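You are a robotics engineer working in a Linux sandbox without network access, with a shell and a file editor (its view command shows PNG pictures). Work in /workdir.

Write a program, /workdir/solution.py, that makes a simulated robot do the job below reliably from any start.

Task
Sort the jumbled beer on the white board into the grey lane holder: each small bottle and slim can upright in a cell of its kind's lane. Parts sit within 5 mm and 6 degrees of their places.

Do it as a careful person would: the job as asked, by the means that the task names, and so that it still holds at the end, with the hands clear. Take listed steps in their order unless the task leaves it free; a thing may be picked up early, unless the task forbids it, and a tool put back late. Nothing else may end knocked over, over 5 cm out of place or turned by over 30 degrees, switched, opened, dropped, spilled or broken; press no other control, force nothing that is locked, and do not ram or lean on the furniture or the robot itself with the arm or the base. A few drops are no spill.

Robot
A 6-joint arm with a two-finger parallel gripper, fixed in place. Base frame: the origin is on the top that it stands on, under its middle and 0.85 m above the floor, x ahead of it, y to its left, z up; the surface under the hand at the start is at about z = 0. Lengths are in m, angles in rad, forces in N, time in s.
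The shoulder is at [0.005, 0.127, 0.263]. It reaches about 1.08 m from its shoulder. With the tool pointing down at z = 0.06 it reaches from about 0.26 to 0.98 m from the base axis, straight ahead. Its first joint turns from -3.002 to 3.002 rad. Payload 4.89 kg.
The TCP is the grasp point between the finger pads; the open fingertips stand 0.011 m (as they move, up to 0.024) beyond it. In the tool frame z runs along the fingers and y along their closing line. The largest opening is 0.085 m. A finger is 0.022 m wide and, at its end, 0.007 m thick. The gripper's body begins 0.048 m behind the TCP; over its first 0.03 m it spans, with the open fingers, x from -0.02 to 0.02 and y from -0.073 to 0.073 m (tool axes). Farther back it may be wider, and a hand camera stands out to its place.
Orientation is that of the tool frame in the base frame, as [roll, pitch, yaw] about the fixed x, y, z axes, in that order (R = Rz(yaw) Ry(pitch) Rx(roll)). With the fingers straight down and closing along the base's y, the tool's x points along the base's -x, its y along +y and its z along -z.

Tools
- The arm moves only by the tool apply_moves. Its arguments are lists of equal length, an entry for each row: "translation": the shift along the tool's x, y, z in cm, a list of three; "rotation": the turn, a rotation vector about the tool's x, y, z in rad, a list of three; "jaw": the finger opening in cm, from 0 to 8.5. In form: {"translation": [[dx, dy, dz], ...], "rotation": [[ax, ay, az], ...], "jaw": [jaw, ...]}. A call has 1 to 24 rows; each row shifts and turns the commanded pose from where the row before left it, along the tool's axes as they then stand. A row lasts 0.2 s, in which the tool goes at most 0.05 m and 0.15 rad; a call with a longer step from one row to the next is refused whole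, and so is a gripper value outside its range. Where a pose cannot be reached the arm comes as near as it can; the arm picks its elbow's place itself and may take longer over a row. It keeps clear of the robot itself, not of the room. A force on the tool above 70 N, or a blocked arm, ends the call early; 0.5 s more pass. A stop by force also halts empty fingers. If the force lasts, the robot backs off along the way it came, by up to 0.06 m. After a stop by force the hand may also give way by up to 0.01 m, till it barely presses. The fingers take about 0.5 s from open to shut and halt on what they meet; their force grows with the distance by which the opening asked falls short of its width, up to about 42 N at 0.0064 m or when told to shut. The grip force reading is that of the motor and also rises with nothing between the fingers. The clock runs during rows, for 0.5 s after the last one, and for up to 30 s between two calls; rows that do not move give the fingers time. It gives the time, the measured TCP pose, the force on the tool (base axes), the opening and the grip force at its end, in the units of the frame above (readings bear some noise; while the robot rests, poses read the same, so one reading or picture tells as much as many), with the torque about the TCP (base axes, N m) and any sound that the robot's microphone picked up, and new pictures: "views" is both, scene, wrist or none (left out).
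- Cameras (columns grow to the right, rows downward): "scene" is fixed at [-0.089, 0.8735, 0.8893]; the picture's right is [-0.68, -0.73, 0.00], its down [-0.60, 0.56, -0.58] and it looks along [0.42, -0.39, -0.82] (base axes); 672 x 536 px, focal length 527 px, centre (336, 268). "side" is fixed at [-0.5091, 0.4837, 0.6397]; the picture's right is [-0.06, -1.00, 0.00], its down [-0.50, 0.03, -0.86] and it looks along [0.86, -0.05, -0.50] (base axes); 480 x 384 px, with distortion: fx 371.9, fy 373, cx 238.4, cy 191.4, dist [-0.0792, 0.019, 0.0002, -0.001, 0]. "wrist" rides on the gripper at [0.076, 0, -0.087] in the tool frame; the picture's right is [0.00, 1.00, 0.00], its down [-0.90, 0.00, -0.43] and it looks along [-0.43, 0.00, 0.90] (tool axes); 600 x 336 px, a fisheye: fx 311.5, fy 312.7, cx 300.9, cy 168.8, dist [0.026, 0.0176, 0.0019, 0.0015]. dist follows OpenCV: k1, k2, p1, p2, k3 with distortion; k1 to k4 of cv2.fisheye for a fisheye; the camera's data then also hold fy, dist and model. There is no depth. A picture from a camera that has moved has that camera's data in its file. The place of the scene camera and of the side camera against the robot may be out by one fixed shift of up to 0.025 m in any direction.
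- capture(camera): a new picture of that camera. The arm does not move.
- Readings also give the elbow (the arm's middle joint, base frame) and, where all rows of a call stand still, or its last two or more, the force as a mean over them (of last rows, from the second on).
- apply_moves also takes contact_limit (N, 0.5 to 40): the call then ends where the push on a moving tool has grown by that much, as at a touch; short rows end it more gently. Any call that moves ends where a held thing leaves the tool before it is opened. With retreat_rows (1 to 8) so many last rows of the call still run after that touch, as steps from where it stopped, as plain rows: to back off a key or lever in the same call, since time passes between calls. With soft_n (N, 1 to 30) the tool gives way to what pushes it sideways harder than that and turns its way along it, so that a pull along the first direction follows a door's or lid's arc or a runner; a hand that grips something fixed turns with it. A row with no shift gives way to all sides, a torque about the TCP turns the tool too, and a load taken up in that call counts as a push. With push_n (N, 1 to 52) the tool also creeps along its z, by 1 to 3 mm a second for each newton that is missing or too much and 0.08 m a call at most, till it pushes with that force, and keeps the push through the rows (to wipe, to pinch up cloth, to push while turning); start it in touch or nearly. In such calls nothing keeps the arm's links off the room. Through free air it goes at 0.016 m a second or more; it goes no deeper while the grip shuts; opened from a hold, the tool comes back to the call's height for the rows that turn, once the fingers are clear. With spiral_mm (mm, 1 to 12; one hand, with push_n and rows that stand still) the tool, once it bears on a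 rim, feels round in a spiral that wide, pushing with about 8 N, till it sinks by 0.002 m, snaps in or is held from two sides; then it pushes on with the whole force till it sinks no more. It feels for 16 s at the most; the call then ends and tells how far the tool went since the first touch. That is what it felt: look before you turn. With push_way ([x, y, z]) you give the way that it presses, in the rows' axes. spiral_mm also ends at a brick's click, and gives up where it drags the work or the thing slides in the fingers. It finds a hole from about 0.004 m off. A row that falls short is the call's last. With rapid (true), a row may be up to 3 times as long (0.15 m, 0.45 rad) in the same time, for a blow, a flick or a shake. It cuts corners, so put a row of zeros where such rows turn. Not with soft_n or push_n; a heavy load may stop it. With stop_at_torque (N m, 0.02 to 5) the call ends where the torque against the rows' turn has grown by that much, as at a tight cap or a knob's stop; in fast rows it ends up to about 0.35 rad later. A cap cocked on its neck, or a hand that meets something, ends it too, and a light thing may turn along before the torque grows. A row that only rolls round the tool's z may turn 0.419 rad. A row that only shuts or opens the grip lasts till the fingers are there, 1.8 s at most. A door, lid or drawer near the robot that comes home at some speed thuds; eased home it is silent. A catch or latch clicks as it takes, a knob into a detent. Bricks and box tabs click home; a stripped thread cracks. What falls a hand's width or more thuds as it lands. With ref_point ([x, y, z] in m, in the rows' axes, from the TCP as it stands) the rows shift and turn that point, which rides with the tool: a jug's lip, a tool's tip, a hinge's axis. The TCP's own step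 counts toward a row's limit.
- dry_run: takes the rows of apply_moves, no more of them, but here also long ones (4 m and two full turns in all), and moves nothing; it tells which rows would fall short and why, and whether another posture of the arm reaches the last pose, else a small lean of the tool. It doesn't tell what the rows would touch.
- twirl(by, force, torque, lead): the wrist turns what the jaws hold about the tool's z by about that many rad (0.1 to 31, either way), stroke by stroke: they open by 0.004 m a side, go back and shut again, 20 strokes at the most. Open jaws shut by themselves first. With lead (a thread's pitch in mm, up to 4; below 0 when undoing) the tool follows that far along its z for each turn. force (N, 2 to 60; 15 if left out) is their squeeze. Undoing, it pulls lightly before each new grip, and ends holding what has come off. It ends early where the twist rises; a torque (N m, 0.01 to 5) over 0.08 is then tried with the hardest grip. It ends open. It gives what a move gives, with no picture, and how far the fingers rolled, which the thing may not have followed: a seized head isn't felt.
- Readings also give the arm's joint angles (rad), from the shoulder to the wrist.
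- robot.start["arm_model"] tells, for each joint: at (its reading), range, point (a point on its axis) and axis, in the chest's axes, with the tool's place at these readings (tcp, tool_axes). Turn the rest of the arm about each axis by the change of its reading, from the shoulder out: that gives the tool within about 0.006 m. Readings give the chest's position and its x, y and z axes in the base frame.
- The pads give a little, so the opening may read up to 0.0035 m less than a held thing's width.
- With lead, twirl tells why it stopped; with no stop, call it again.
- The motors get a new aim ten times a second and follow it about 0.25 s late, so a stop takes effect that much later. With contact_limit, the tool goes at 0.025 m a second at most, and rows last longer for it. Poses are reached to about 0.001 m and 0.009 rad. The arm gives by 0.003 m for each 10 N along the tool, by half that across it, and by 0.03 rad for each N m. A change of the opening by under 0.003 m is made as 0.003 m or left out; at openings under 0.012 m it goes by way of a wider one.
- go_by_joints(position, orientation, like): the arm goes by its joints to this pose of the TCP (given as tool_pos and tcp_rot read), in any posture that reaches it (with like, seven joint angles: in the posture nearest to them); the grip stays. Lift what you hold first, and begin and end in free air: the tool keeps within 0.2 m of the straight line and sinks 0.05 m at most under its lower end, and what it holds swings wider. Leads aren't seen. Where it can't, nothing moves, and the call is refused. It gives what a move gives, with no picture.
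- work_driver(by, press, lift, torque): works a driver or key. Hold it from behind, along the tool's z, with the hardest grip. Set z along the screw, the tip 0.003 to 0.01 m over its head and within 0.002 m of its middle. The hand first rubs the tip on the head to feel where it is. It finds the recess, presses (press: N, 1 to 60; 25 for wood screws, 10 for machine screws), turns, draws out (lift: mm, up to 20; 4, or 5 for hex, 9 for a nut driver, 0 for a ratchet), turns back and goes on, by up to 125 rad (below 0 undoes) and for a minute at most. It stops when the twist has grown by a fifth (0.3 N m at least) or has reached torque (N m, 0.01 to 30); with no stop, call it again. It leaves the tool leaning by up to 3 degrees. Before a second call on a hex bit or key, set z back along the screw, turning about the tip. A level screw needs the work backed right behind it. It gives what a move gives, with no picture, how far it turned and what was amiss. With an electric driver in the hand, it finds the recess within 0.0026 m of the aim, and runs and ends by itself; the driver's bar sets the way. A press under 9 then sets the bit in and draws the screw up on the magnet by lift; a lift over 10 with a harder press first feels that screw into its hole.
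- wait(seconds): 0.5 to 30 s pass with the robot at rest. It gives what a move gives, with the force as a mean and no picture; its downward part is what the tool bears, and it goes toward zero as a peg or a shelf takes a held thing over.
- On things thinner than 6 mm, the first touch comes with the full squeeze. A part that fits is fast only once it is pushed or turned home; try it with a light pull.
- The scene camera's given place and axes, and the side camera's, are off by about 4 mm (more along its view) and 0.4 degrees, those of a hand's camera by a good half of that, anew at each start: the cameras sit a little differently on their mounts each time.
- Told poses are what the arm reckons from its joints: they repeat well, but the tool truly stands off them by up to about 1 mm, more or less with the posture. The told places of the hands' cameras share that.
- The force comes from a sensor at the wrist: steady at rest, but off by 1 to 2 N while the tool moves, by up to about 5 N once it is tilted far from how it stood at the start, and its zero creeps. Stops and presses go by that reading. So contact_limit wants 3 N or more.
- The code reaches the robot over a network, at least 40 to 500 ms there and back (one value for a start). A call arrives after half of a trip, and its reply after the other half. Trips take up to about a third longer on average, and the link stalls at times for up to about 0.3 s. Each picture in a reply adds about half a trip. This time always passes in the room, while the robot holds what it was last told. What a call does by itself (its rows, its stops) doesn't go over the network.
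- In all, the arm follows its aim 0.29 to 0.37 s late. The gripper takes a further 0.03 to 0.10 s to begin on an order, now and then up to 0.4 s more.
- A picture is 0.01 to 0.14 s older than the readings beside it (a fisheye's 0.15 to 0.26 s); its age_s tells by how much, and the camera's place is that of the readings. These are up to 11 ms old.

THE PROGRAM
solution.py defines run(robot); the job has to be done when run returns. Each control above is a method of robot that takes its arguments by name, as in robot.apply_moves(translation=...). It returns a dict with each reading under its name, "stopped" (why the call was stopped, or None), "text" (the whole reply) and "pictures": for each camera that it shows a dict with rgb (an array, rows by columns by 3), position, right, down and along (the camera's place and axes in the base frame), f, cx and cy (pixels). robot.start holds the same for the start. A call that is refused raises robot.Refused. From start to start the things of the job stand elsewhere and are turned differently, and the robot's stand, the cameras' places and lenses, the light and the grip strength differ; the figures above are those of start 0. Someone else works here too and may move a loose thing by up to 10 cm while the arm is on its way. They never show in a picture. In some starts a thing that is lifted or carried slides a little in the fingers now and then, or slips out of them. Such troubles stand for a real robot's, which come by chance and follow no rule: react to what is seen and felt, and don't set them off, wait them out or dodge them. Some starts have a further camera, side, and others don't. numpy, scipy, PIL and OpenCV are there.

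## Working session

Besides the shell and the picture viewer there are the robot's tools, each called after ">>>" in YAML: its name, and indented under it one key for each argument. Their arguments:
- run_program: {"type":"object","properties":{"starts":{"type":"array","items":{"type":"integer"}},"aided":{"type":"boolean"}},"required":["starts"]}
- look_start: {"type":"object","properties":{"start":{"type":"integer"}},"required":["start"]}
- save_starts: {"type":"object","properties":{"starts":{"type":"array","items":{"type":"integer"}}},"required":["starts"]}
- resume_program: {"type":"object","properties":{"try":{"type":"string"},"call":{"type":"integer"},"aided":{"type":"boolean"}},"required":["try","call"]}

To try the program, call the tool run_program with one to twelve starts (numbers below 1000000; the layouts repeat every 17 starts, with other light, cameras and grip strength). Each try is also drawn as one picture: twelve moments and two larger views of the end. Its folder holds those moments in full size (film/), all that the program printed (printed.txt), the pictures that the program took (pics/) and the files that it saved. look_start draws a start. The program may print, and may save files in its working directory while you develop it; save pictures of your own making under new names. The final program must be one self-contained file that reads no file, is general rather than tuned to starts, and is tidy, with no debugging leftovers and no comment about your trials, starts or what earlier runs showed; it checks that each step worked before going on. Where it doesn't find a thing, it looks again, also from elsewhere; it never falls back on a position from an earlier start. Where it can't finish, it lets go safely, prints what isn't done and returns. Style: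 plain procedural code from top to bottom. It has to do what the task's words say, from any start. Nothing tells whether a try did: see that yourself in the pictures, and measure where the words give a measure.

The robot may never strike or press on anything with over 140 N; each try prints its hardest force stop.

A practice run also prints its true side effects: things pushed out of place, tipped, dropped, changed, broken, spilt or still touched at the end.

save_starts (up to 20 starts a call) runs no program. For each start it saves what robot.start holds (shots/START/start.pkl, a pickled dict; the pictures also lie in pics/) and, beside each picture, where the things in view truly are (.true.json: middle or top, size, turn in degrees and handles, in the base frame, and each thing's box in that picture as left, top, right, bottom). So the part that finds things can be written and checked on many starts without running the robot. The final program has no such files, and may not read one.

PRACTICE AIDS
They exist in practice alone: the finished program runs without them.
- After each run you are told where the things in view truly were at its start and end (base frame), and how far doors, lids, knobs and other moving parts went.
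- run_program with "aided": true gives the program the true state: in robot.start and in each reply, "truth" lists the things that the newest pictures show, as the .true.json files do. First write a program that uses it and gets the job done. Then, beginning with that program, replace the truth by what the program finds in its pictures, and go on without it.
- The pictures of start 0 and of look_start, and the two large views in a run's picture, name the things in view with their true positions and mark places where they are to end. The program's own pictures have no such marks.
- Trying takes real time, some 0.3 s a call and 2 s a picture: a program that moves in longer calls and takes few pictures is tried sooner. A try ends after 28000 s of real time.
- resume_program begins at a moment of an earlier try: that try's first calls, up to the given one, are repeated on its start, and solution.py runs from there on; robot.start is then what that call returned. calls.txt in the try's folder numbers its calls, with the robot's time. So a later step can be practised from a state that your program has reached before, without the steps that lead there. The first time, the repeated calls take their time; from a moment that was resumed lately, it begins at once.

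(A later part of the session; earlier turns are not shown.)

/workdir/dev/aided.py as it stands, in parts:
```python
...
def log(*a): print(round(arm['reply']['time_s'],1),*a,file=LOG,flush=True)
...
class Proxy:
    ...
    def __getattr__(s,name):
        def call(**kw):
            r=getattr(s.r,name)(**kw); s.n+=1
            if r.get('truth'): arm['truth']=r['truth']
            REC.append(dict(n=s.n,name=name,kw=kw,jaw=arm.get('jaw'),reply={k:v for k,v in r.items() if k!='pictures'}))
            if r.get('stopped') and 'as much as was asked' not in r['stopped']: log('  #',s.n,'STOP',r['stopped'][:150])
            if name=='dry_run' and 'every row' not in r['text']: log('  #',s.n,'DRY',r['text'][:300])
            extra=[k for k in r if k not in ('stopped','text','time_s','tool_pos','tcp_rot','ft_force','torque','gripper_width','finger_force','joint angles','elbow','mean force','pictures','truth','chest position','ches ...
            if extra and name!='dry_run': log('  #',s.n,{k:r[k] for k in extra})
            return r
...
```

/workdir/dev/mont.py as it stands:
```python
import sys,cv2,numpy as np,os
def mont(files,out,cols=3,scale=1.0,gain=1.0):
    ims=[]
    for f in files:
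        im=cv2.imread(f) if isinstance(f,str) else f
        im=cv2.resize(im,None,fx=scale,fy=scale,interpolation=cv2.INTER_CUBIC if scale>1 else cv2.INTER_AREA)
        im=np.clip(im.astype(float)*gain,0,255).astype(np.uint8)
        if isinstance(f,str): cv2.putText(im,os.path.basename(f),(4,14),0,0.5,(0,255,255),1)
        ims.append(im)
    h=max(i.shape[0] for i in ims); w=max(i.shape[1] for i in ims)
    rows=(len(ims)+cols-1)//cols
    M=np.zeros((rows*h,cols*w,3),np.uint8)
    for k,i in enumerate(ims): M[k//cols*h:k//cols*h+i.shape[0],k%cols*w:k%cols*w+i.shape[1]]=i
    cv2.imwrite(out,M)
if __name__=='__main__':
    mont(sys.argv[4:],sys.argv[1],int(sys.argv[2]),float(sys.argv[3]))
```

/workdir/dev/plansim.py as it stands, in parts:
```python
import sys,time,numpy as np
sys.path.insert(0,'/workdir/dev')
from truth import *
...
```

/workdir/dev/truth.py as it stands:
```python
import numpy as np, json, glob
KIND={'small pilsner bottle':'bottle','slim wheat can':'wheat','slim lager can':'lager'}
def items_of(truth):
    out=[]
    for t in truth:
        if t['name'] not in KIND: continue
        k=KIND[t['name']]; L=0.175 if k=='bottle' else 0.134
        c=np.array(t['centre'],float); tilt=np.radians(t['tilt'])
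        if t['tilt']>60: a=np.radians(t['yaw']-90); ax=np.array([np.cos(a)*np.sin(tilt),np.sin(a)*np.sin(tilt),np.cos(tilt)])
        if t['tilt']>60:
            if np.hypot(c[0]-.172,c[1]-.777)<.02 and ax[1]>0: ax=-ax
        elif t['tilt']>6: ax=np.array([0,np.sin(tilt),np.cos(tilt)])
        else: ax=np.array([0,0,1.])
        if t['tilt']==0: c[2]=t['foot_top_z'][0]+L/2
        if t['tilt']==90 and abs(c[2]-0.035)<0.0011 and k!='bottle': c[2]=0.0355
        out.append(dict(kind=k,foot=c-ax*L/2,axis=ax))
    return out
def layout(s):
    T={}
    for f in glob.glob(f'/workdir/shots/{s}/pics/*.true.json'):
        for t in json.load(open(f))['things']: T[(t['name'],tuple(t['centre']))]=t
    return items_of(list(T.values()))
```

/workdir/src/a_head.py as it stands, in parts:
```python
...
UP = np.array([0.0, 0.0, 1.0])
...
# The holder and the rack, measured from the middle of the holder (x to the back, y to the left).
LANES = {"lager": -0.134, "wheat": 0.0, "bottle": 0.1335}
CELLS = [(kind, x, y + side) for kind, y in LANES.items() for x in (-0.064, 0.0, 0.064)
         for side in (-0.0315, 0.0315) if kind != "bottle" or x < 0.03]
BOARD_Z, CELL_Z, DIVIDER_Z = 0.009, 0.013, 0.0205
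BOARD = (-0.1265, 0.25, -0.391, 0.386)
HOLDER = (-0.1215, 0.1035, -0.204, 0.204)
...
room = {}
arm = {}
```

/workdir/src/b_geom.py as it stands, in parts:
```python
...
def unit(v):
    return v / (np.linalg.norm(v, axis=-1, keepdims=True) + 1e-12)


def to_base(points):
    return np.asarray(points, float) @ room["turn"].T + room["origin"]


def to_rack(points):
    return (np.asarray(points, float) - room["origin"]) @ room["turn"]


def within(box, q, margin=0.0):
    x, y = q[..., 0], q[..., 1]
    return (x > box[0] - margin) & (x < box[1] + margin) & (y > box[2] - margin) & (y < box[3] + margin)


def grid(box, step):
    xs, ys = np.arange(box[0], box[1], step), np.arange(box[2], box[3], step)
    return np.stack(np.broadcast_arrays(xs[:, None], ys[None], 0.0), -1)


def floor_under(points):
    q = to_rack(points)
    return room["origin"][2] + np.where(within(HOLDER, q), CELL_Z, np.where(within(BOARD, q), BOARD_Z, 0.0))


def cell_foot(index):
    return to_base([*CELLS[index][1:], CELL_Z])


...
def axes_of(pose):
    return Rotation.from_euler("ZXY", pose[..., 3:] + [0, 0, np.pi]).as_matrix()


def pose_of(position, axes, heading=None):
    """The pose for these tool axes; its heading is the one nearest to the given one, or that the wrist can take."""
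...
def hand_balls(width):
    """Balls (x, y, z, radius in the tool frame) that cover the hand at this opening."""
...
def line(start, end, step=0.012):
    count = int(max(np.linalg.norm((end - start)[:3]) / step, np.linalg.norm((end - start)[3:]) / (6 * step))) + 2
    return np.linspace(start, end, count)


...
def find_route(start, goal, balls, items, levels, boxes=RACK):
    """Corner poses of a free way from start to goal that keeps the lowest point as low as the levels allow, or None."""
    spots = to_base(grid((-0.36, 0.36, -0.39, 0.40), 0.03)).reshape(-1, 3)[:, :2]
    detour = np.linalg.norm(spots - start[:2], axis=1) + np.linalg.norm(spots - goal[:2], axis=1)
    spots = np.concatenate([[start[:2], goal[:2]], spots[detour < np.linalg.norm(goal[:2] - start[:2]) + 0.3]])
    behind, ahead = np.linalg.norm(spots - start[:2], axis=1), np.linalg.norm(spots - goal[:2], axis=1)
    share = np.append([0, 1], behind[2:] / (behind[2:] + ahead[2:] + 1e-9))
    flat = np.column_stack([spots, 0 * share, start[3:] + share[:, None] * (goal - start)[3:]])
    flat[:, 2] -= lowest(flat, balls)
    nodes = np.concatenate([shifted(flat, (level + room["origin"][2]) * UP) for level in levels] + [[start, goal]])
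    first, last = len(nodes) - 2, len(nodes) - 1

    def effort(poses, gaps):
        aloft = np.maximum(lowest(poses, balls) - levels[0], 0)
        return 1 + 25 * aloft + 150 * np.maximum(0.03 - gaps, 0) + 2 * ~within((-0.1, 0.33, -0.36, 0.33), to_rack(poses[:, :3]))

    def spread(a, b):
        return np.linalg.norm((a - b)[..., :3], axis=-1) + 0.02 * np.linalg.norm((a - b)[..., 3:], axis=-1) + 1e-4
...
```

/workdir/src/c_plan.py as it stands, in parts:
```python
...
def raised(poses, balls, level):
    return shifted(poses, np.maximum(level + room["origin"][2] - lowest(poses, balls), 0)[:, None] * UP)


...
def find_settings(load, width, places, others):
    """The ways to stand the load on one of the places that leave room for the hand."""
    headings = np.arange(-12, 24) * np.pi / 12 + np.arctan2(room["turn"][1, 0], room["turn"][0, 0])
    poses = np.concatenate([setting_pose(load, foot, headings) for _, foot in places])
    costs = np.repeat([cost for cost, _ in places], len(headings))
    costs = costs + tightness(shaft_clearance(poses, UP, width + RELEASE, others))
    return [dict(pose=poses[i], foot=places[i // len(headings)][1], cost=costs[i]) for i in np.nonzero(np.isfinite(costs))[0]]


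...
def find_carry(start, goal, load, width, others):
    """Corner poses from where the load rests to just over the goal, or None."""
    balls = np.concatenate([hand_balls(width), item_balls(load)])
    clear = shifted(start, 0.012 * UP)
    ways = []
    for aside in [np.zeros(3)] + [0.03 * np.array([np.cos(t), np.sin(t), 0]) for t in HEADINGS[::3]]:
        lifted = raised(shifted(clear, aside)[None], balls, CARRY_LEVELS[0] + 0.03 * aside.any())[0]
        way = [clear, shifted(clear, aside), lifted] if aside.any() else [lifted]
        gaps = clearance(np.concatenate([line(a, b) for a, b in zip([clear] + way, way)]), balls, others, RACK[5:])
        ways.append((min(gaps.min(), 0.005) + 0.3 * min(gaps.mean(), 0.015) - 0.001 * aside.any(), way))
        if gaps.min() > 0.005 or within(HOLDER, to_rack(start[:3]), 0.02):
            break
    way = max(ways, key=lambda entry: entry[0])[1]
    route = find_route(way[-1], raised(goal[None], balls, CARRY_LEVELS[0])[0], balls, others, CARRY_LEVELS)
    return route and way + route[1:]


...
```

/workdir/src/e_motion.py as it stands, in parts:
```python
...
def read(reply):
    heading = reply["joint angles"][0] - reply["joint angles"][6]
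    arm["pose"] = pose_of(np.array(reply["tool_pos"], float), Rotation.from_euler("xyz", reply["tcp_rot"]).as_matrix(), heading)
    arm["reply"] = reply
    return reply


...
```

View /tmp/m.png

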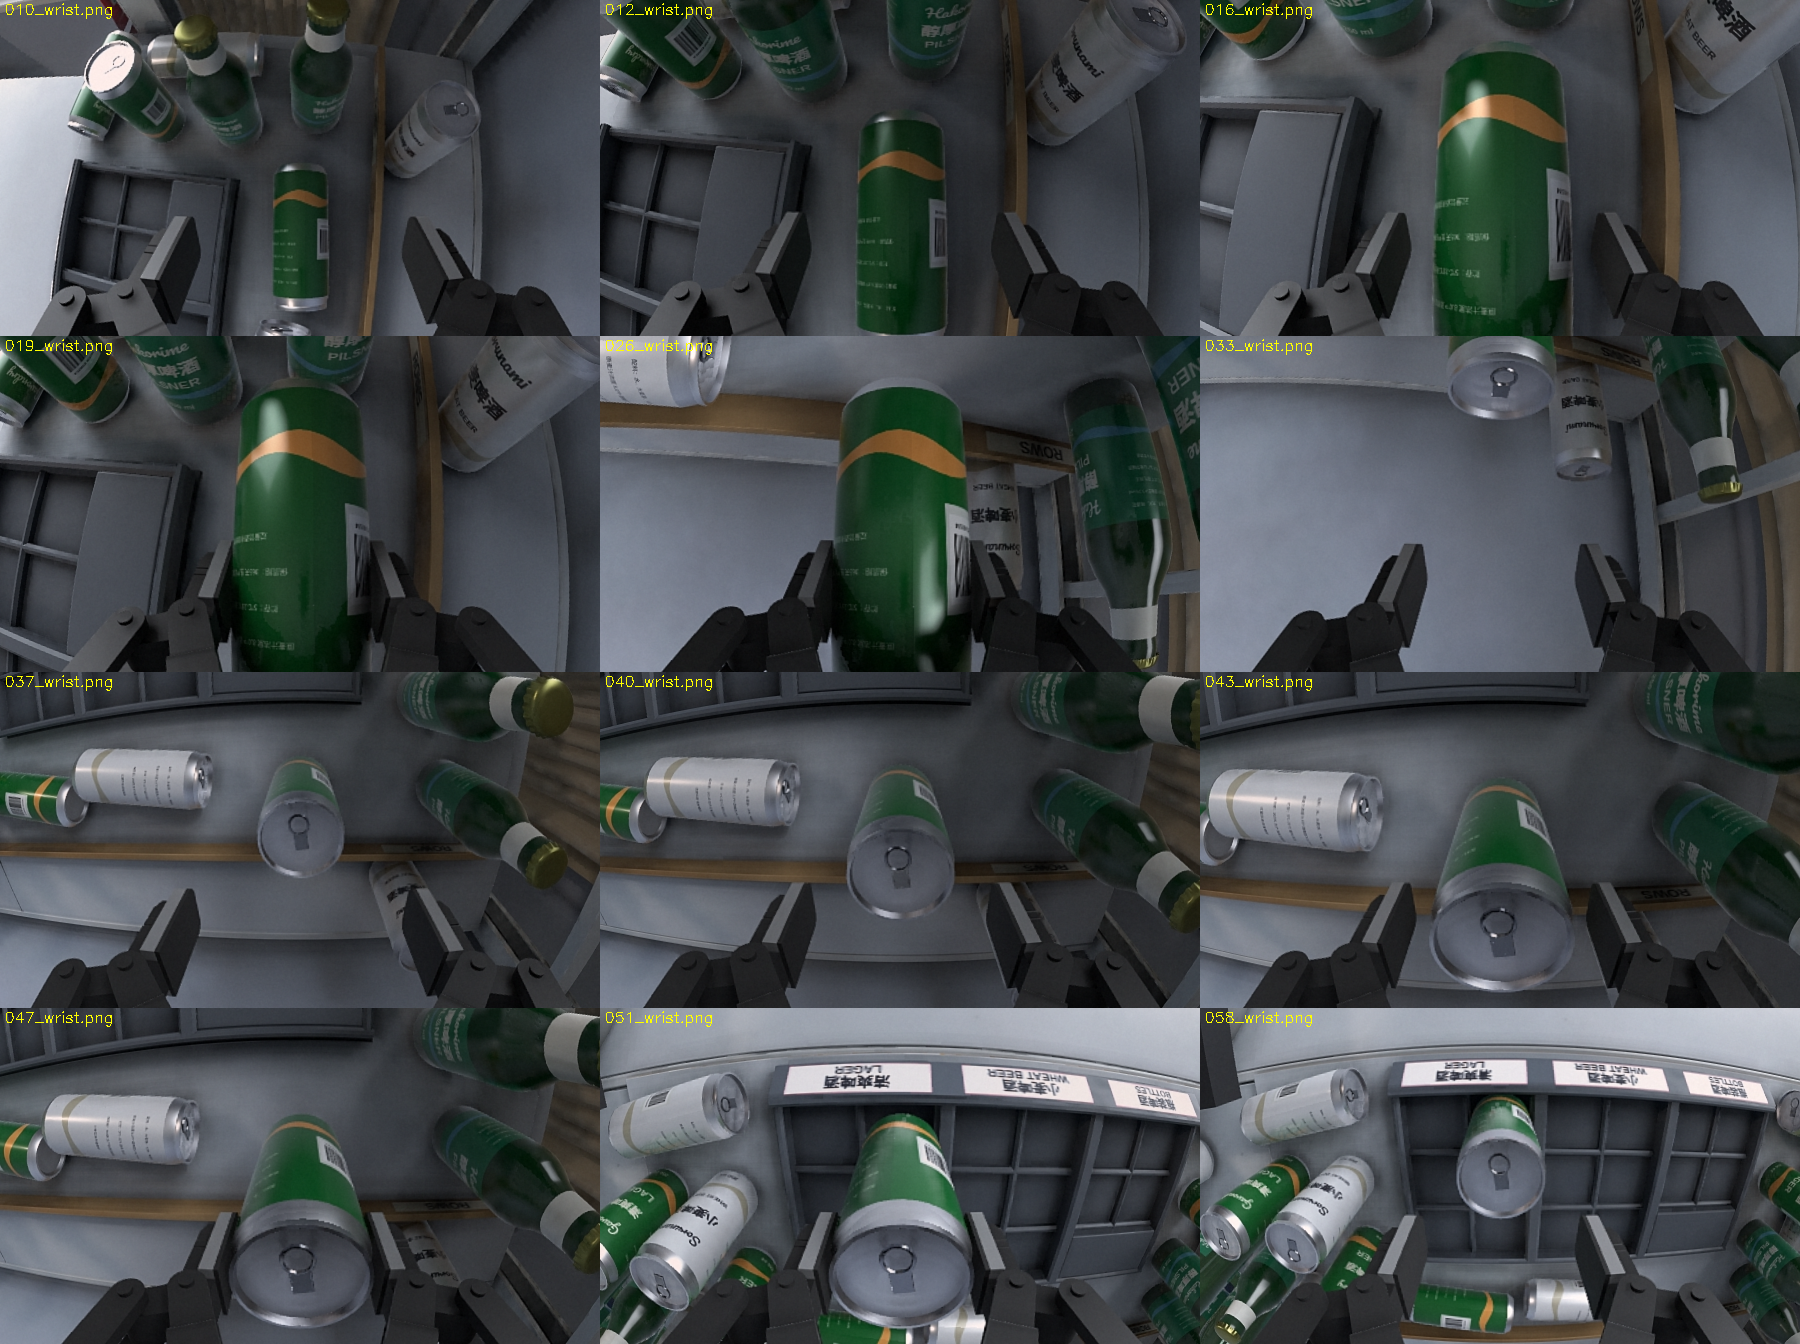

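```bash
mkdir -p /workdir/src && cd /workdir && cat > src/d1_see.py <<'EOF'
# ---------------------------------------------------------------- pictures

def view_of(picture, jaw=None):
    """A picture made ready for measuring; jaw is the finger opening if it is the hand camera's."""
    rgb = np.asarray(picture["rgb"], np.float32)
    u, _, v = np.linalg.svd(np.column_stack([picture["right"], picture["down"], picture["along"]]))
    view = dict(place=np.array(picture["position"], float), axes=u @ v, on_hand=jaw is not None,
                focal=np.array([picture["f"], picture.get("fy", picture["f"])]), centre=np.array([picture["cx"], picture["cy"]]),
                dist=picture.get("dist"), fisheye=picture.get("model") == "fisheye", free=np.ones(rgb.shape[:2], np.uint8))
    view["light"] = np.log(cv2.GaussianBlur(rgb, (0, 0), 0.7) + 0.1 * rgb.mean() + 2)
    view["grain"] = float(np.median(np.linalg.norm(view["light"][:, 2:] - view["light"][:, :-2], axis=-1))) / 2 + 0.002
    if jaw is not None:
        balls = hand_balls(jaw)
        balls = balls[(balls[:, 2] > -0.07) & (balls[:, 1] > 0)]
        shell = unit(np.array(np.meshgrid(*[[-1.0, 0.01, 1.0]] * 3)).reshape(3, -1).T)
        points = (balls[:, None, :3] + (balls[:, None, 3:] + 0.0005) * shell).reshape(-1, 3)
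        for side in (-1, 1):
            outline = project(view, arm["pose"][:3] + (points * [1, side, 1]) @ axes_of(arm["pose"]).T)
            cv2.fillConvexPoly(view["free"], cv2.convexHull(outline.round().astype(np.int32)), 0)
    view["free"][[0, 1, -2, -1]] = view["free"][:, [0, 1, -2, -1]] = 0
    return view


def eye_of(view):
    """The camera's place and axes, with what is known of the hand camera's mount."""
    mount = arm["mount"] * view["on_hand"]
    return view["place"] + view["axes"] @ mount[:3], view["axes"] @ Rotation.from_rotvec(mount[3:]).as_matrix()


def project(view, points):
    place, axes = eye_of(view)
    local = (points - place) @ axes
    out = np.hypot(local[..., 0], local[..., 1]) + 1e-9
    angle = np.arctan2(out, local[..., 2])
    k = list(view["dist"] if view["dist"] is not None else [0, 0])
    spread = np.minimum(angle, 1.6) if view["fisheye"] else np.tan(np.minimum(angle, 0.9))
    spread = spread * np.polyval(k[:4 if view["fisheye"] else 2][::-1] + [1], spread ** 2)
    return local[..., :2] * (spread / out)[..., None] * view["focal"] + view["centre"]


def sample(image, pixels):
    flat = pixels.reshape(-1, pixels.shape[-2], 2).astype(np.float32)
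    values = cv2.remap(image, flat, None, cv2.INTER_LINEAR, borderMode=cv2.BORDER_REPLICATE)
    return values.reshape(pixels.shape[:-1] + image.shape[2:])


def edge_field(view, points):
    """The edges on a level grid of points: the angle is twice their normal's, the size up to 1 as they are distinct."""
    pixels = project(view, points)
    flat, free = sample(view["light"], pixels), cv2.erode(sample(view["free"], pixels), None, iterations=2)
    slopes = cv2.Sobel(flat, -1, 0, 1, scale=0.125) + 1j * cv2.Sobel(flat, -1, 1, 0, scale=0.125)
    power = (np.abs(slopes) ** 2).sum(-1)
    return free * (slopes ** 2).sum(-1) / (power + 0.5 * cv2.GaussianBlur(power, (0, 0), 2.0) + 2 * view["grain"] ** 2), free


def agreement(field, points, normals, step):
    """How well the field agrees with an outline (level points and normals) that is centred on each of its cells."""
    cells = np.round(points[:, :2] / step).astype(int)
    half = np.abs(cells).max(0)
    kernel = np.zeros(2 * half + 1, complex)
    np.add.at(kernel, tuple((cells + half).T), (normals[:, 0] + 1j * normals[:, 1]) ** 2 / len(points))
    return sum(cv2.filter2D(part(field).astype(np.float32), -1, part(kernel), borderType=cv2.BORDER_CONSTANT) for part in (np.real, np.imag))


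def edge_profiles(view, points, tangents, reach):
    """For each point of an outline, the strength of edges along its normal in the picture, and the pixels that it
    moves along that normal for a shift in the room."""
    pixels = project(view, points)
    slopes = np.stack([project(view, points + 1e-4 * way) - pixels for way in np.eye(3)], -1) / 1e-4
    course = unit(np.einsum("nij,nj->ni", slopes, tangents))
    normal = course[:, ::-1] * [1, -1]
    spots = pixels[:, None] + np.arange(-reach, reach + 1)[:, None] * normal[:, None]
    strips = np.stack([sample(view["light"], spots + aside * course[:, None]) for aside in (-2.0, 0.0, 2.0)])
    across = np.gradient(strips.mean(0), axis=1)
    power = (across ** 2 + 1.5 * np.gradient(across, axis=1) ** 2).sum(-1)
    askew = gaussian_filter1d((((strips[2] - strips[0]) / 4) ** 2).sum(-1), 1.0, axis=1)
    size = np.sqrt(power)
    strength = size / (size + 1.5 * gaussian_filter1d(size, 4.0, axis=1) + 3 * np.sqrt(askew) + 2 * view["grain"])
    free = sample(view["free"], spots)
    return free * (strength - 0.2), np.einsum("ni,nij->nj", normal, slopes), free[:, reach]


def settle(profiles, rates, spread):
    """The change of the unknowns, each within about its spread, that brings most outline points onto edges.
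    rates tells by how many pixels each point moves for a change of each unknown."""
    reach, rates = profiles.shape[1] // 2, rates * spread
    rows, offsets = np.arange(len(rates)), np.arange(-reach, reach + 1)
    random = np.random.default_rng(0)
    best, scatter = np.zeros(len(spread)), np.eye(len(spread)) * 0.6
    for blur in (2.5, 1.5, 1.0, 0.7, 0.7):
        tries = best + random.standard_normal((500, len(spread))) @ scatter * (np.arange(500) > 0)[:, None]
        moved = np.clip(np.rint(tries @ rates.T).astype(int) + reach, 0, 2 * reach)
        scores = gaussian_filter1d(profiles, blur, axis=1)[rows, moved].sum(1) - 0.5 * (tries ** 2).sum(1)
        top = tries[np.argsort(-scores)[:25]]
        best, scatter = top[0], (top - top[0])[1:].T @ (top - top[0])[1:] / 24
        scatter = np.linalg.cholesky(scatter + 1e-9 * np.eye(len(spread))).T
    for width in (2.0, 1.5, 1.5, 1.0, 1.0, 1.0, 1.0, 1.0):
        pull = np.maximum(profiles, 0) ** 2 * np.exp(-0.5 * ((offsets - (rates @ best)[:, None]) / width) ** 2)
        weight = pull.sum(1)
        best = np.linalg.solve((rates.T * weight) @ rates + 0.1 * np.eye(len(spread)), rates.T @ (pull @ offsets))
    return best * spread
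EOF
cat > dev/vis.py <<'EOF'
import sys,time,json,glob,pickle,os
sys.path.insert(0,'/workdir/dev')
from truth import items_of,layout,KIND
from mont import mont
for p in sorted(glob.glob('/workdir/src/[a-d]*.py')): exec(compile(open(p).read(),p,'exec'))
np.set_printoptions(precision=4,suppress=True,linewidth=200)
NOM=np.array([0.2615,0.476,0])
def reset():
    room.clear(); arm.clear(); room.update(origin=NOM.copy(),turn=np.eye(3),shunned=[],items=[]); arm.update(mount=np.zeros(6))
reset()
def pic(path):
    c=json.load(open(path.replace('.png','.json'))); c['rgb']=cv2.imread(path)[:,:,::-1].copy(); return c
CAMR=np.array([[0,1,0],[-np.cos(.4448),0,-np.sin(.4448)],[-np.sin(.4448),0,np.cos(.4448)]]).T
def load(path,jaw=0.085,pose=None):
    c=pic(path)
    if 'wrist' in path:
        if pose is None:
            R=np.column_stack([c['right'],c['down'],c['along']])@CAMR.T
            u,_,v=np.linalg.svd(R); R=u@v
            pose=pose_of(np.array(c['position'])-R@[.076,0,-.087],R,0.)
        arm['pose']=pose
        v=view_of(c,jaw); v['pose']=pose
    else: v=view_of(c)
    v['rgb']=c['rgb']; v['name']=path; return v
def draw(v,pts=(),s=1.0,gain=None,mask=True,col=(0,0,255)):
    im=v['rgb'][:,:,::-1].astype(float); im=im*(gain or 110/im.mean())
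    if mask: im[...,2]+=50*(1-v['free'])
    im=cv2.resize(np.clip(im,0,255).astype(np.uint8),None,fx=s,fy=s,interpolation=cv2.INTER_CUBIC)
    if len(pts):
        for uv in project(v,np.array(pts)):
            cv2.circle(im,tuple(np.round(((uv+.5)*s-.5)*8).astype(int)),5,col,-1,cv2.LINE_AA,3)
    return im
EOF
cat > /tmp/t.py <<'EOF'
exec(open('/workdir/dev/vis.py').read())
f=sorted(glob.glob('runs/009_start5/pics/*wrist.png'))
vs=[load(f[2],.085),load(f[10],.073),load(f[11],.053),load(sorted(glob.glob('runs/007_start3/pics/*wrist.png'))[9])]
print([v['grain'] for v in vs])
mont([draw(v) for v in vs],'/tmp/m.png',2)
EOF
python3 /tmp/t.py
```

```text
[0.02192548629641533, 0.01709401109069586, 0.01690805856883526, 0.02444320884346962]
```

View /tmp/m.png

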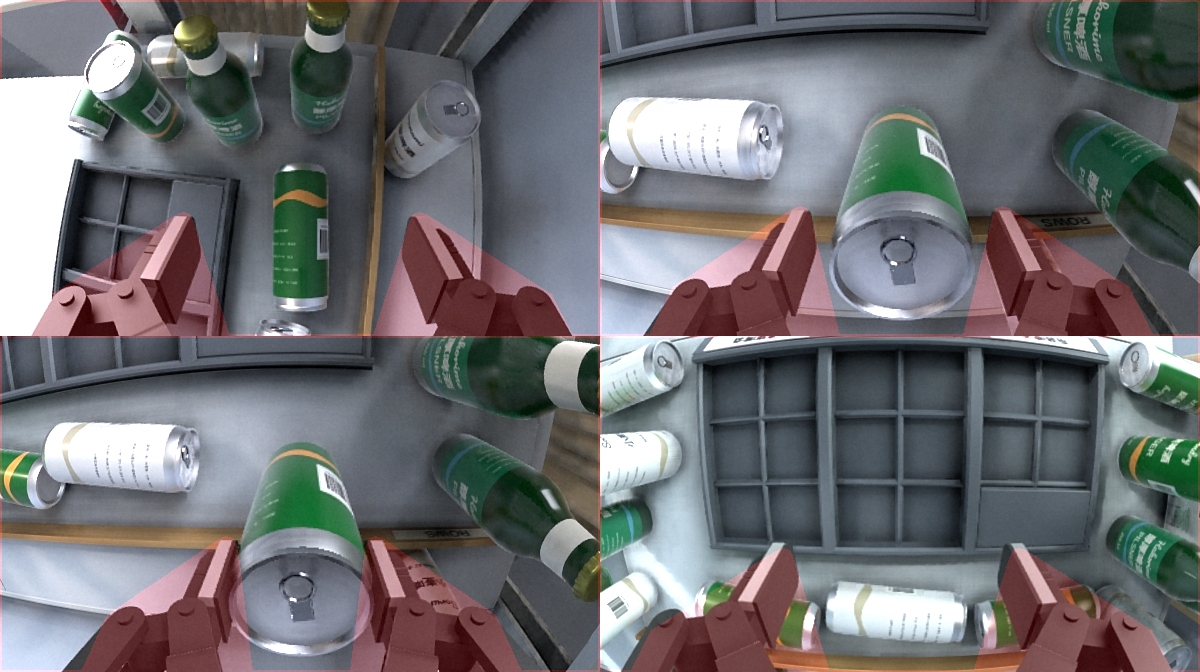

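```bash
cd /workdir && python3 - <<'EOF'
import re
s=open('src/d1_see.py').read()
s=s.replace("balls = balls[(balls[:, 2] > -0.07) & (balls[:, 1] > 0)]","balls = balls[(balls[:, 2] > -0.07) & (balls[:, 1] > jaw / 2)]")
open('src/d1_see.py','w').write(s)
s=open('dev/vis.py').read()
a=s.index("CAMR="); b=s.index("def draw")
s=s[:a]+'''_C={}
def cam_in_tool(folder):
    if folder not in _C:
        c=json.load(open(folder+'/000_wrist.json'))
        if os.path.exists(folder+'/../start.json'): st=json.load(open(folder+'/../start.json'))
        else:
            n=re.findall(r'(\\d+)/pics',folder)[-1]; st=pickle.load(open(f'/workdir/shots/{n}/start.pkl','rb'))
        T=Rotation.from_euler('xyz',st['tcp_rot']).as_matrix()
        _C[folder]=(T.T@(np.array(c['position'])-st['tool_pos']),T.T@np.column_stack([c['right'],c['down'],c['along']]))
    return _C[folder]
def load(path,jaw=0.085,pose=None):
    c=pic(path)
    if 'wrist' in os.path.basename(path):
        if pose is None:
            p,C=cam_in_tool(os.path.dirname(path))
            R=np.column_stack([c['right'],c['down'],c['along']])@C.T
            u,_,v=np.linalg.svd(R); R=u@v
            pose=pose_of(np.array(c['position'])-R@p,R)
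        arm['pose']=pose
        v=view_of(c,jaw); v['pose']=pose
    else: v=view_of(c)
    v['rgb']=c['rgb']; v['name']=path; return v
def ortho(v,z,box,res):
    g=to_base(grid(box,res)+z*UP)
    im=sample(v['rgb'][:,:,::-1].copy(),project(v,g)).astype(float)
    return im
'''+s[b:]
open('dev/vis.py','w').write(s)
EOF
cat > /tmp/t.py <<'EOF'
exec(open('/workdir/dev/vis.py').read())
for n in range(17):
    p,C=cam_in_tool(f'/workdir/shots/{n}/pics'); c=json.load(open(f'/workdir/shots/{n}/pics/000_wrist.json'))
    print(n,p,C[:,2],c['f'],cv2.imread(f'/workdir/shots/{n}/pics/000_wrist.png').shape, [os.path.basename(f)[4:-4] for f in glob.glob(f'/workdir/shots/{n}/pics/*.png')])
arm['mount']=np.load('dev/m14.npy'); print(arm['mount'])
print(glob.glob('runs/00[3-6]_start14/pics/*wrist.png'))
EOF
python3 /tmp/t.py
```

```text
0 [ 0.0763  0.0008 -0.0885] [-0.4304 -0.0001  0.9027] 311.5 (336, 600, 3) ['scene', 'wrist', 'side']
1 [ 0.0759 -0.0007 -0.0879] [-0.4306 -0.0008  0.9026] 311.5 (336, 600, 3) ['scene', 'wrist', 'side']
2 [ 0.0749 -0.     -0.0885] [-0.4287 -0.0019  0.9034] 311.5 (336, 600, 3) ['scene', 'wrist', 'side']
3 [ 0.075   0.0002 -0.0885] [-0.4303 -0.0019  0.9027] 311.5 (336, 600, 3) ['scene', 'wrist', 'side']
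4 [ 0.0754  0.0004 -0.088 ] [-0.4288  0.0005  0.9034] 311.5 (336, 600, 3) ['scene', 'wrist', 'side']
5 [ 0.0754 -0.0004 -0.0881] [-0.4308 -0.0004  0.9025] 311.5 (336, 600, 3) ['scene', 'wrist', 'side']
6 [ 0.0757 -0.0008 -0.0881] [-0.4315  0.0007  0.9021] 311.5 (336, 600, 3) ['scene', 'wrist', 'side']
7 [ 0.0762  0.0003 -0.088 ] [-0.4297 -0.0015  0.903 ] 311.5 (336, 600, 3) ['scene', 'wrist', 'side']
8 [ 0.0756  0.0009 -0.0881] [-0.43    0.0012  0.9028] 311.5 (336, 600, 3) ['scene', 'wrist', 'side']
9 [ 0.0747 -0.     -0.0882] [-0.4301 -0.0015  0.9028] 311.5 (336, 600, 3) ['scene', 'wrist', 'side']
10 [ 0.0755 -0.0003 -0.0876] [-0.4309  0.0011  0.9024] 311.5 (336, 600, 3) ['scene', 'wrist', 'side']
11 [ 0.075  -0.0001 -0.0878] [-0.4299 -0.0014  0.9029] 311.5 (336, 600, 3) ['scene', 'wrist', 'side']
12 [ 0.0756 -0.0006 -0.0882] [-0.4299 -0.0002  0.9028] 311.5 (336, 600, 3) ['scene', 'wrist', 'side']
13 [ 0.0763 -0.0006 -0.0881] [-0.4312  0.      0.9023] 311.5 (336, 600, 3) ['scene', 'wrist', 'side']
14 [ 0.0751 -0.0002 -0.0881] [-0.4296  0.0001  0.9031] 311.5 (336, 600, 3) ['scene', 'wrist', 'side']
15 [ 0.0754 -0.0005 -0.0879] [-0.4291  0.0001  0.9032] 311.5 (336, 600, 3) ['scene', 'wrist', 'side']
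16 [ 0.0753  0.0005 -0.088 ] [-0.4297 -0.0009  0.903 ] 311.5 (336, 600, 3) ['scene', 'wrist', 'side']
[-0.0001 -0.0014  0.0018 -0.009   0.0002  0.0006]
['runs/004_start14/pics/029_wrist.png', 'runs/004_start14/pics/007_wrist.png', 'runs/004_start14/pics/040_wrist.png', 'runs/004_start14/pics/036_wrist.png', 'runs/004_start14/pics/034_wrist.png', 'runs/004_start14/pics/042_wrist.png', 'runs/004_start14/pics/009_wrist.png', 'runs/004_start14/pics/005_wrist.png', 'runs/004_start14/pics/041_wrist.png', 'runs/004_start14/pics/054_wrist.png', 'runs/004_start14/pics/032_wrist.png', 'runs/004_start14/pics/048_wrist.png', 'runs/004_start14/pics/000_wrist.png', 'runs/004_start14/pics/019_wrist.png', 'runs/004_start14/pics/002_wrist.png', 'runs/004_start14/pics/025_wrist.png', 'runs/004_start14/pics/027_wrist.png', 'runs/004_start14/pics/012_wrist.png', 'runs/004_start14/pics/022_wrist.png', 'runs/004_start14/pics/050_wrist.png', 'runs/004_start14/pics/017_wrist.png', 'runs/004_start14/pics/015_wrist.png', 'runs/004_start14/pics/046_wrist.png', 'runs/005_start14/pics/000_wrist.png', 'runs/006_start14/pics/000_wrist.png', 'runs/003_start14/pics/029_wrist.png', 'runs/003_start14/pics/007_wrist.png', 'runs/003_start14/pics/052_wrist.png', 'runs/003_start14/pics/009_wrist.png', 'runs/003_start14/pics/004_wrist.png', 'runs/003_start14/pics/041_wrist.png', 'runs/003_start14/pics/032_wrist.png', 'runs/003_start14/pics/000_wrist.png', 'runs/003_start14/pics/002_wrist.png', 'runs/003_start14/pics/038_wrist.png', 'runs/003_start14/pics/023_wrist.png', 'runs/003_start14/pics/014_wrist.png', 'runs/003_start14/pics/026_wrist.png', 'runs/003_start14/pics/021_wrist.png', 'runs/003_start14/pics/049_wrist.png', 'runs/003_start14/pics/043_wrist.png', 'runs/003_start14/pics/016_wrist.png', 'runs/003_start14/pics/018_wrist.png',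 'runs/003_start14/pics/011_wrist.png', 'runs/003_start14/pics/046_wrist.png', 'runs/003_start14/pics/035_wrist.png']
```

```bash
cd /workdir && cat > /tmp/t.py <<'EOF'
exec(open('/workdir/dev/vis.py').read())
arm['mount']=np.load('dev/m14.npy')
fs=sorted(glob.glob('runs/00[34]_start14/pics/*wrist.png'))
vs=[load(f) for f in fs]
box=(-0.14,0.13,-0.225,0.225)
out=[]
for z in (0.0205,0.034):
    acc=0;W=0
    for v in vs:
        p,R=eye_of(v)
        if p[2]>0.5 or not(0.12<p[0]<0.4 and 0.3<p[1]<0.65): continue
        g=to_base(grid(box,0.0004)+z*UP); uv=project(v,g)
        w=sample(v['free'],uv)*np.exp(-((g-p)[...,:2]**2).sum(-1)/0.12**2)/p[2]**2+1e-9
        acc=acc+w[...,None]*ortho(v,z,box,0.0004); W=W+w
        if z>0.03: print(v['name'][-20:],p)
    im=np.clip(acc/W[...,None]*2.6,0,255).astype(np.uint8)
    for k in range(-22,23):
        u=int(round((k*0.01-box[2])/0.0004)); cv2.line(im,(u,0),(u,12 if k%5==0 else 6),(0,0,255),1)
    for k in range(-14,13):
        u=int(round((k*0.01-box[0])/0.0004)); cv2.line(im,(0,u),(12 if k%5==0 else 6,u),(0,0,255),1)
    out.append(im)
mont(out,'/tmp/m.png',1)
EOF
python3 /tmp/t.py
```

```text
4/pics/000_wrist.png [0.2479 0.4419 0.417 ]
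4/pics/002_wrist.png [0.2738 0.4502 0.4651]
4/pics/011_wrist.png [0.3443 0.45   0.3838]
4/pics/016_wrist.png [0.2731 0.4802 0.2983]
4/pics/018_wrist.png [0.2253 0.6006 0.1863]
4/pics/021_wrist.png [0.2247 0.4795 0.1858]
4/pics/023_wrist.png [0.2243 0.3599 0.1861]
4/pics/026_wrist.png [0.1946 0.4799 0.3347]
4/pics/029_wrist.png [0.2715 0.4043 0.337 ]
4/pics/032_wrist.png [0.3008 0.5422 0.3393]
4/pics/035_wrist.png [0.3459 0.4694 0.3353]
4/pics/038_wrist.png [0.3457 0.469  0.2059]
4/pics/041_wrist.png [0.2706 0.4037 0.3357]
4/pics/043_wrist.png [0.1947 0.4802 0.3365]
4/pics/046_wrist.png [0.2709 0.556  0.3361]
4/pics/049_wrist.png [0.3508 0.3766 0.4461]
4/pics/052_wrist.png [0.247  0.3003 0.4096]
4/pics/000_wrist.png [0.2479 0.4419 0.417 ]
4/pics/002_wrist.png [0.3507 0.4037 0.4296]
4/pics/007_wrist.png [0.2204 0.3979 0.4383]
4/pics/009_wrist.png [0.2785 0.3789 0.34  ]
4/pics/017_wrist.png [0.1205 0.4948 0.3084]
4/pics/019_wrist.png [0.274  0.5203 0.3218]
4/pics/022_wrist.png [0.2013 0.6019 0.3601]
4/pics/034_wrist.png [0.2726 0.4529 0.2863]
4/pics/036_wrist.png [0.2731 0.4533 0.2116]
4/pics/040_wrist.png [0.2729 0.4535 0.3316]
4/pics/048_wrist.png [0.1858 0.5785 0.3363]
4/pics/050_wrist.png [0.1873 0.5773 0.2704]
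4/pics/054_wrist.png [0.1859 0.577  0.3897]
```

View /tmp/m.png

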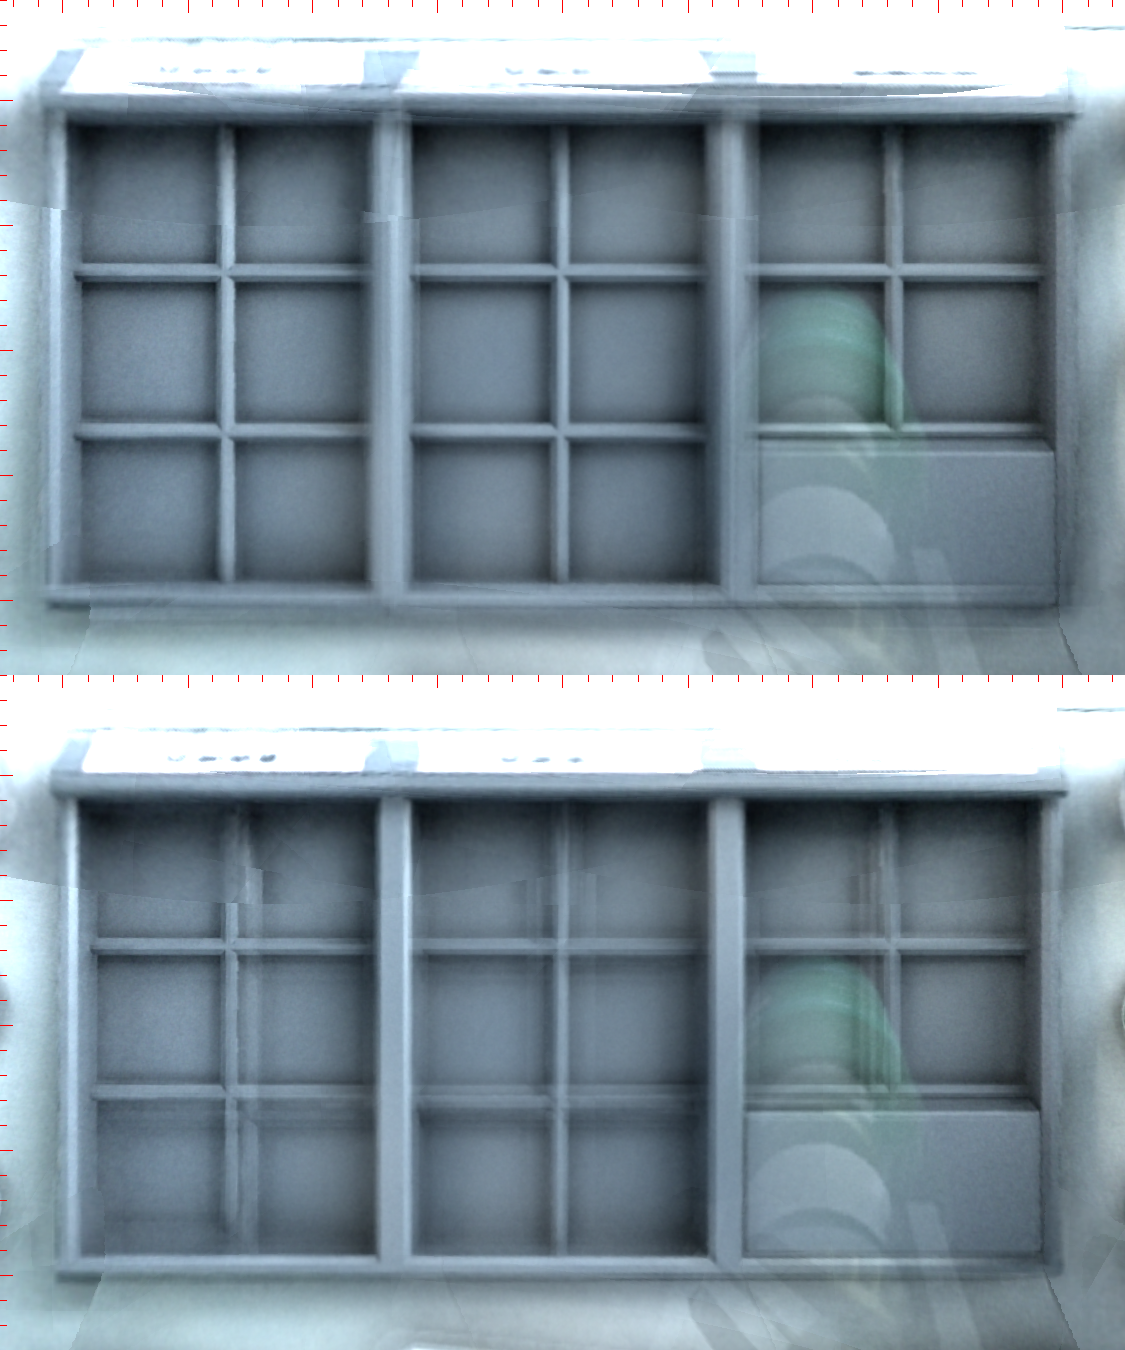

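```bash
cd /workdir && python3 -c "
import json
t=json.load(open('shots/3/pics/000_scene.true.json')); print(t.keys()); print(set(x['name'] for x in t['things'])); print(t['things'][0]); print({k:v for k,v in t.items() if k!='things'})
"
python3 - <<'EOF'
s=open('/workdir/src/a_head.py').read()
s=s.replace('LANES = {"lager": -0.134, "wheat": 0.0, "bottle": 0.1335}','LANES = {"lager": -0.133, "wheat": 0.0, "bottle": 0.133}')
open('/workdir/src/a_head.py','w').write(s)
s=open('/workdir/src/b_geom.py').read()
s=s.replace('''def to_base(points):
    return np.asarray(points, float) @ room["turn"].T + room["origin"]


def to_rack(points):
    return (np.asarray(points, float) - room["origin"]) @ room["turn"]
''','''def turn_by(angle):
    return Rotation.from_rotvec(angle * UP).as_matrix()


def to_base(points, frame="rack"):
    origin, turn = room[frame]
    return np.asarray(points, float) @ turn.T + origin


def to_local(points, frame="rack"):
    origin, turn = room[frame]
    return (np.asarray(points, float) - origin) @ turn
''')
s=s.replace('''    q = to_rack(points)
    return room["origin"][2] + np.where(within(HOLDER, q), CELL_Z, np.where(within(BOARD, q), BOARD_Z, 0.0))
''','''    return np.where(within(HOLDER, to_local(points, "holder")), CELL_Z, np.where(within(BOARD, to_local(points)), BOARD_Z, 0.0))
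''')
s=s.replace('to_base([*CELLS[index][1:], CELL_Z])','to_base([*CELLS[index][1:], CELL_Z], "holder")').replace('to_rack(','to_local(').replace('(level + room["origin"][2]) * UP','level * UP')
open('/workdir/src/b_geom.py','w').write(s)
s=open('/workdir/src/c_plan.py').read()
s=s.replace('to_rack(','to_local(').replace(' + room["origin"][2]','').replace('np.arctan2(room["turn"][1, 0], room["turn"][0, 0])','np.arctan2(*room["holder"][1][1::-1, 0])')
open('/workdir/src/c_plan.py','w').write(s)
s=open('/workdir/dev/vis.py').read()
s=s.replace("origin=NOM.copy(),turn=np.eye(3)","rack=(NOM.copy(),np.eye(3)),holder=(NOM.copy(),np.eye(3))")
open('/workdir/dev/vis.py','w').write(s)
EOF
cat > src/d2_holder.py <<'EOF'
# ---------------------------------------------------------------- finding the holder

def holder_lines():
    """Points on the holder's edges, the edges' directions and which of them belong to the dividers."""
    lines = [((x, -0.195, 0.034), (x, 0.195, 0.034)) for x in (-0.092, 0.092, 0.099)]
    for kind, y in LANES.items():
        end = 0.026 if kind == "bottle" else 0.088
        lines += [((-0.088, y + side, 0.034), (0.088, y + side, 0.034)) for side in (-0.0605, 0.0605)]
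        lines += [((x, y - 0.055, z), (x, y + 0.055, z)) for x, z in LABEL_EDGES]
        for side in (-0.0026, 0.0026):
            lines += [((-0.088, y + side, DIVIDER_Z), (end, y + side, DIVIDER_Z))]
            lines += [((x + side, y - 0.054, DIVIDER_Z), (x + side, y + 0.054, DIVIDER_Z)) for x in (-0.032, 0.032)]
    points = [np.linspace(a, b, int(np.linalg.norm(np.subtract(b, a)) / 0.006)) for a, b in lines]
    return np.concatenate(points), np.concatenate([unit(np.gradient(line, axis=0)) for line in points])


def spot_holder(views):
    """The likeliest places of the holder anywhere within reach, as (origin, turn)."""
    points, tangents = holder_lines()
    step, layers = 0.003, (DIVIDER_Z, 0.034)
    cells = grid((-0.6, 1.0, -0.9, 0.9), step)
    spots = []
    for view in views:
        fields = [edge_field(view, cells + z * UP)[0] for z in layers]
        for angle in np.arange(120) * np.pi / 60:
            turn = turn_by(angle)
            score = 0
            for field, rows in zip(fields, (points[:, 2] == DIVIDER_Z, points[:, 2] != DIVIDER_Z)):
                score = score + rows.mean() * agreement(field, points[rows] @ turn.T, np.cross(UP, tangents[rows]) @ turn.T, step)
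            spots.append((score.max(), cells.reshape(-1, 3)[score.argmax()], angle))
    return sorted(spots, key=lambda spot: -spot[0])
EOF
cat > /tmp/t.py <<'EOF'
exec(open('/workdir/dev/vis.py').read())
arm['mount']=np.load('dev/m14.npy')
# label edges by triangulation: show ortho at several heights for two views
fs=['runs/003_start14/pics/026_wrist.png','runs/003_start14/pics/021_wrist.png','runs/003_start14/pics/035_wrist.png','runs/004_start14/pics/017_wrist.png','runs/003_start14/pics/043_wrist.png']
vs=[load(f) for f in fs]
for v in vs:
    p,_=eye_of(v); g=to_base(np.stack(np.broadcast_arrays(np.arange(-0.16,-0.07,0.0002)[:,None],np.array([-0.052,-0.05,0.05,0.052])[None],0.034),-1))
    L=sample(v['light'],project(v,g)).mean((1,2)); d=np.gradient(gaussian_filter1d(L,2))
    pk=[i for i in range(2,len(d)-2) if abs(d[i])>0.008 and abs(d[i])==np.abs(d[max(0,i-4):i+5]).max()]
    print(to_local(p),[(round(-0.16+i*.0002,4),round(float(d[i]),3)) for i in pk])
EOF
python3 /tmp/t.py
```

```text
dict_keys(['time_s', 'things'])
{'small pilsner bottle', 'slim wheat can', 'slim lager can'}
{'name': 'small pilsner bottle', 'centre': [0.547, 0.137, 0.088], 'size': [0.055, 0.055, 0.175], 'yaw': -13.0, 'tilt': 0, 'foot_top_z': [0.0, 0.175], 'box': [427, 165, 459, 225]}
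{'time_s': 0.0}
[-0.0669  0.0039  0.3347] [(-0.0902, -0.088), (-0.084, 0.024), (-0.0762, 0.014), (-0.0714, 0.009)]
[-0.0368  0.0035  0.1858] []
[ 0.0844 -0.0066  0.3353] [(-0.111, 0.024), (-0.103, -0.074), (-0.1002, 0.015), (-0.0972, -0.037), (-0.0932, -0.042), (-0.0874, -0.01), (-0.083, -0.017), (-0.0796, 0.017), (-0.073, 0.016)]
[-0.141   0.0188  0.3084] [(-0.145, 0.009), (-0.1364, 0.008), (-0.1174, -0.01), (-0.0902, -0.008)]
[-0.0668  0.0042  0.3365] [(-0.0892, -0.078), (-0.081, 0.017), (-0.077, 0.01), (-0.074, 0.02)]
```

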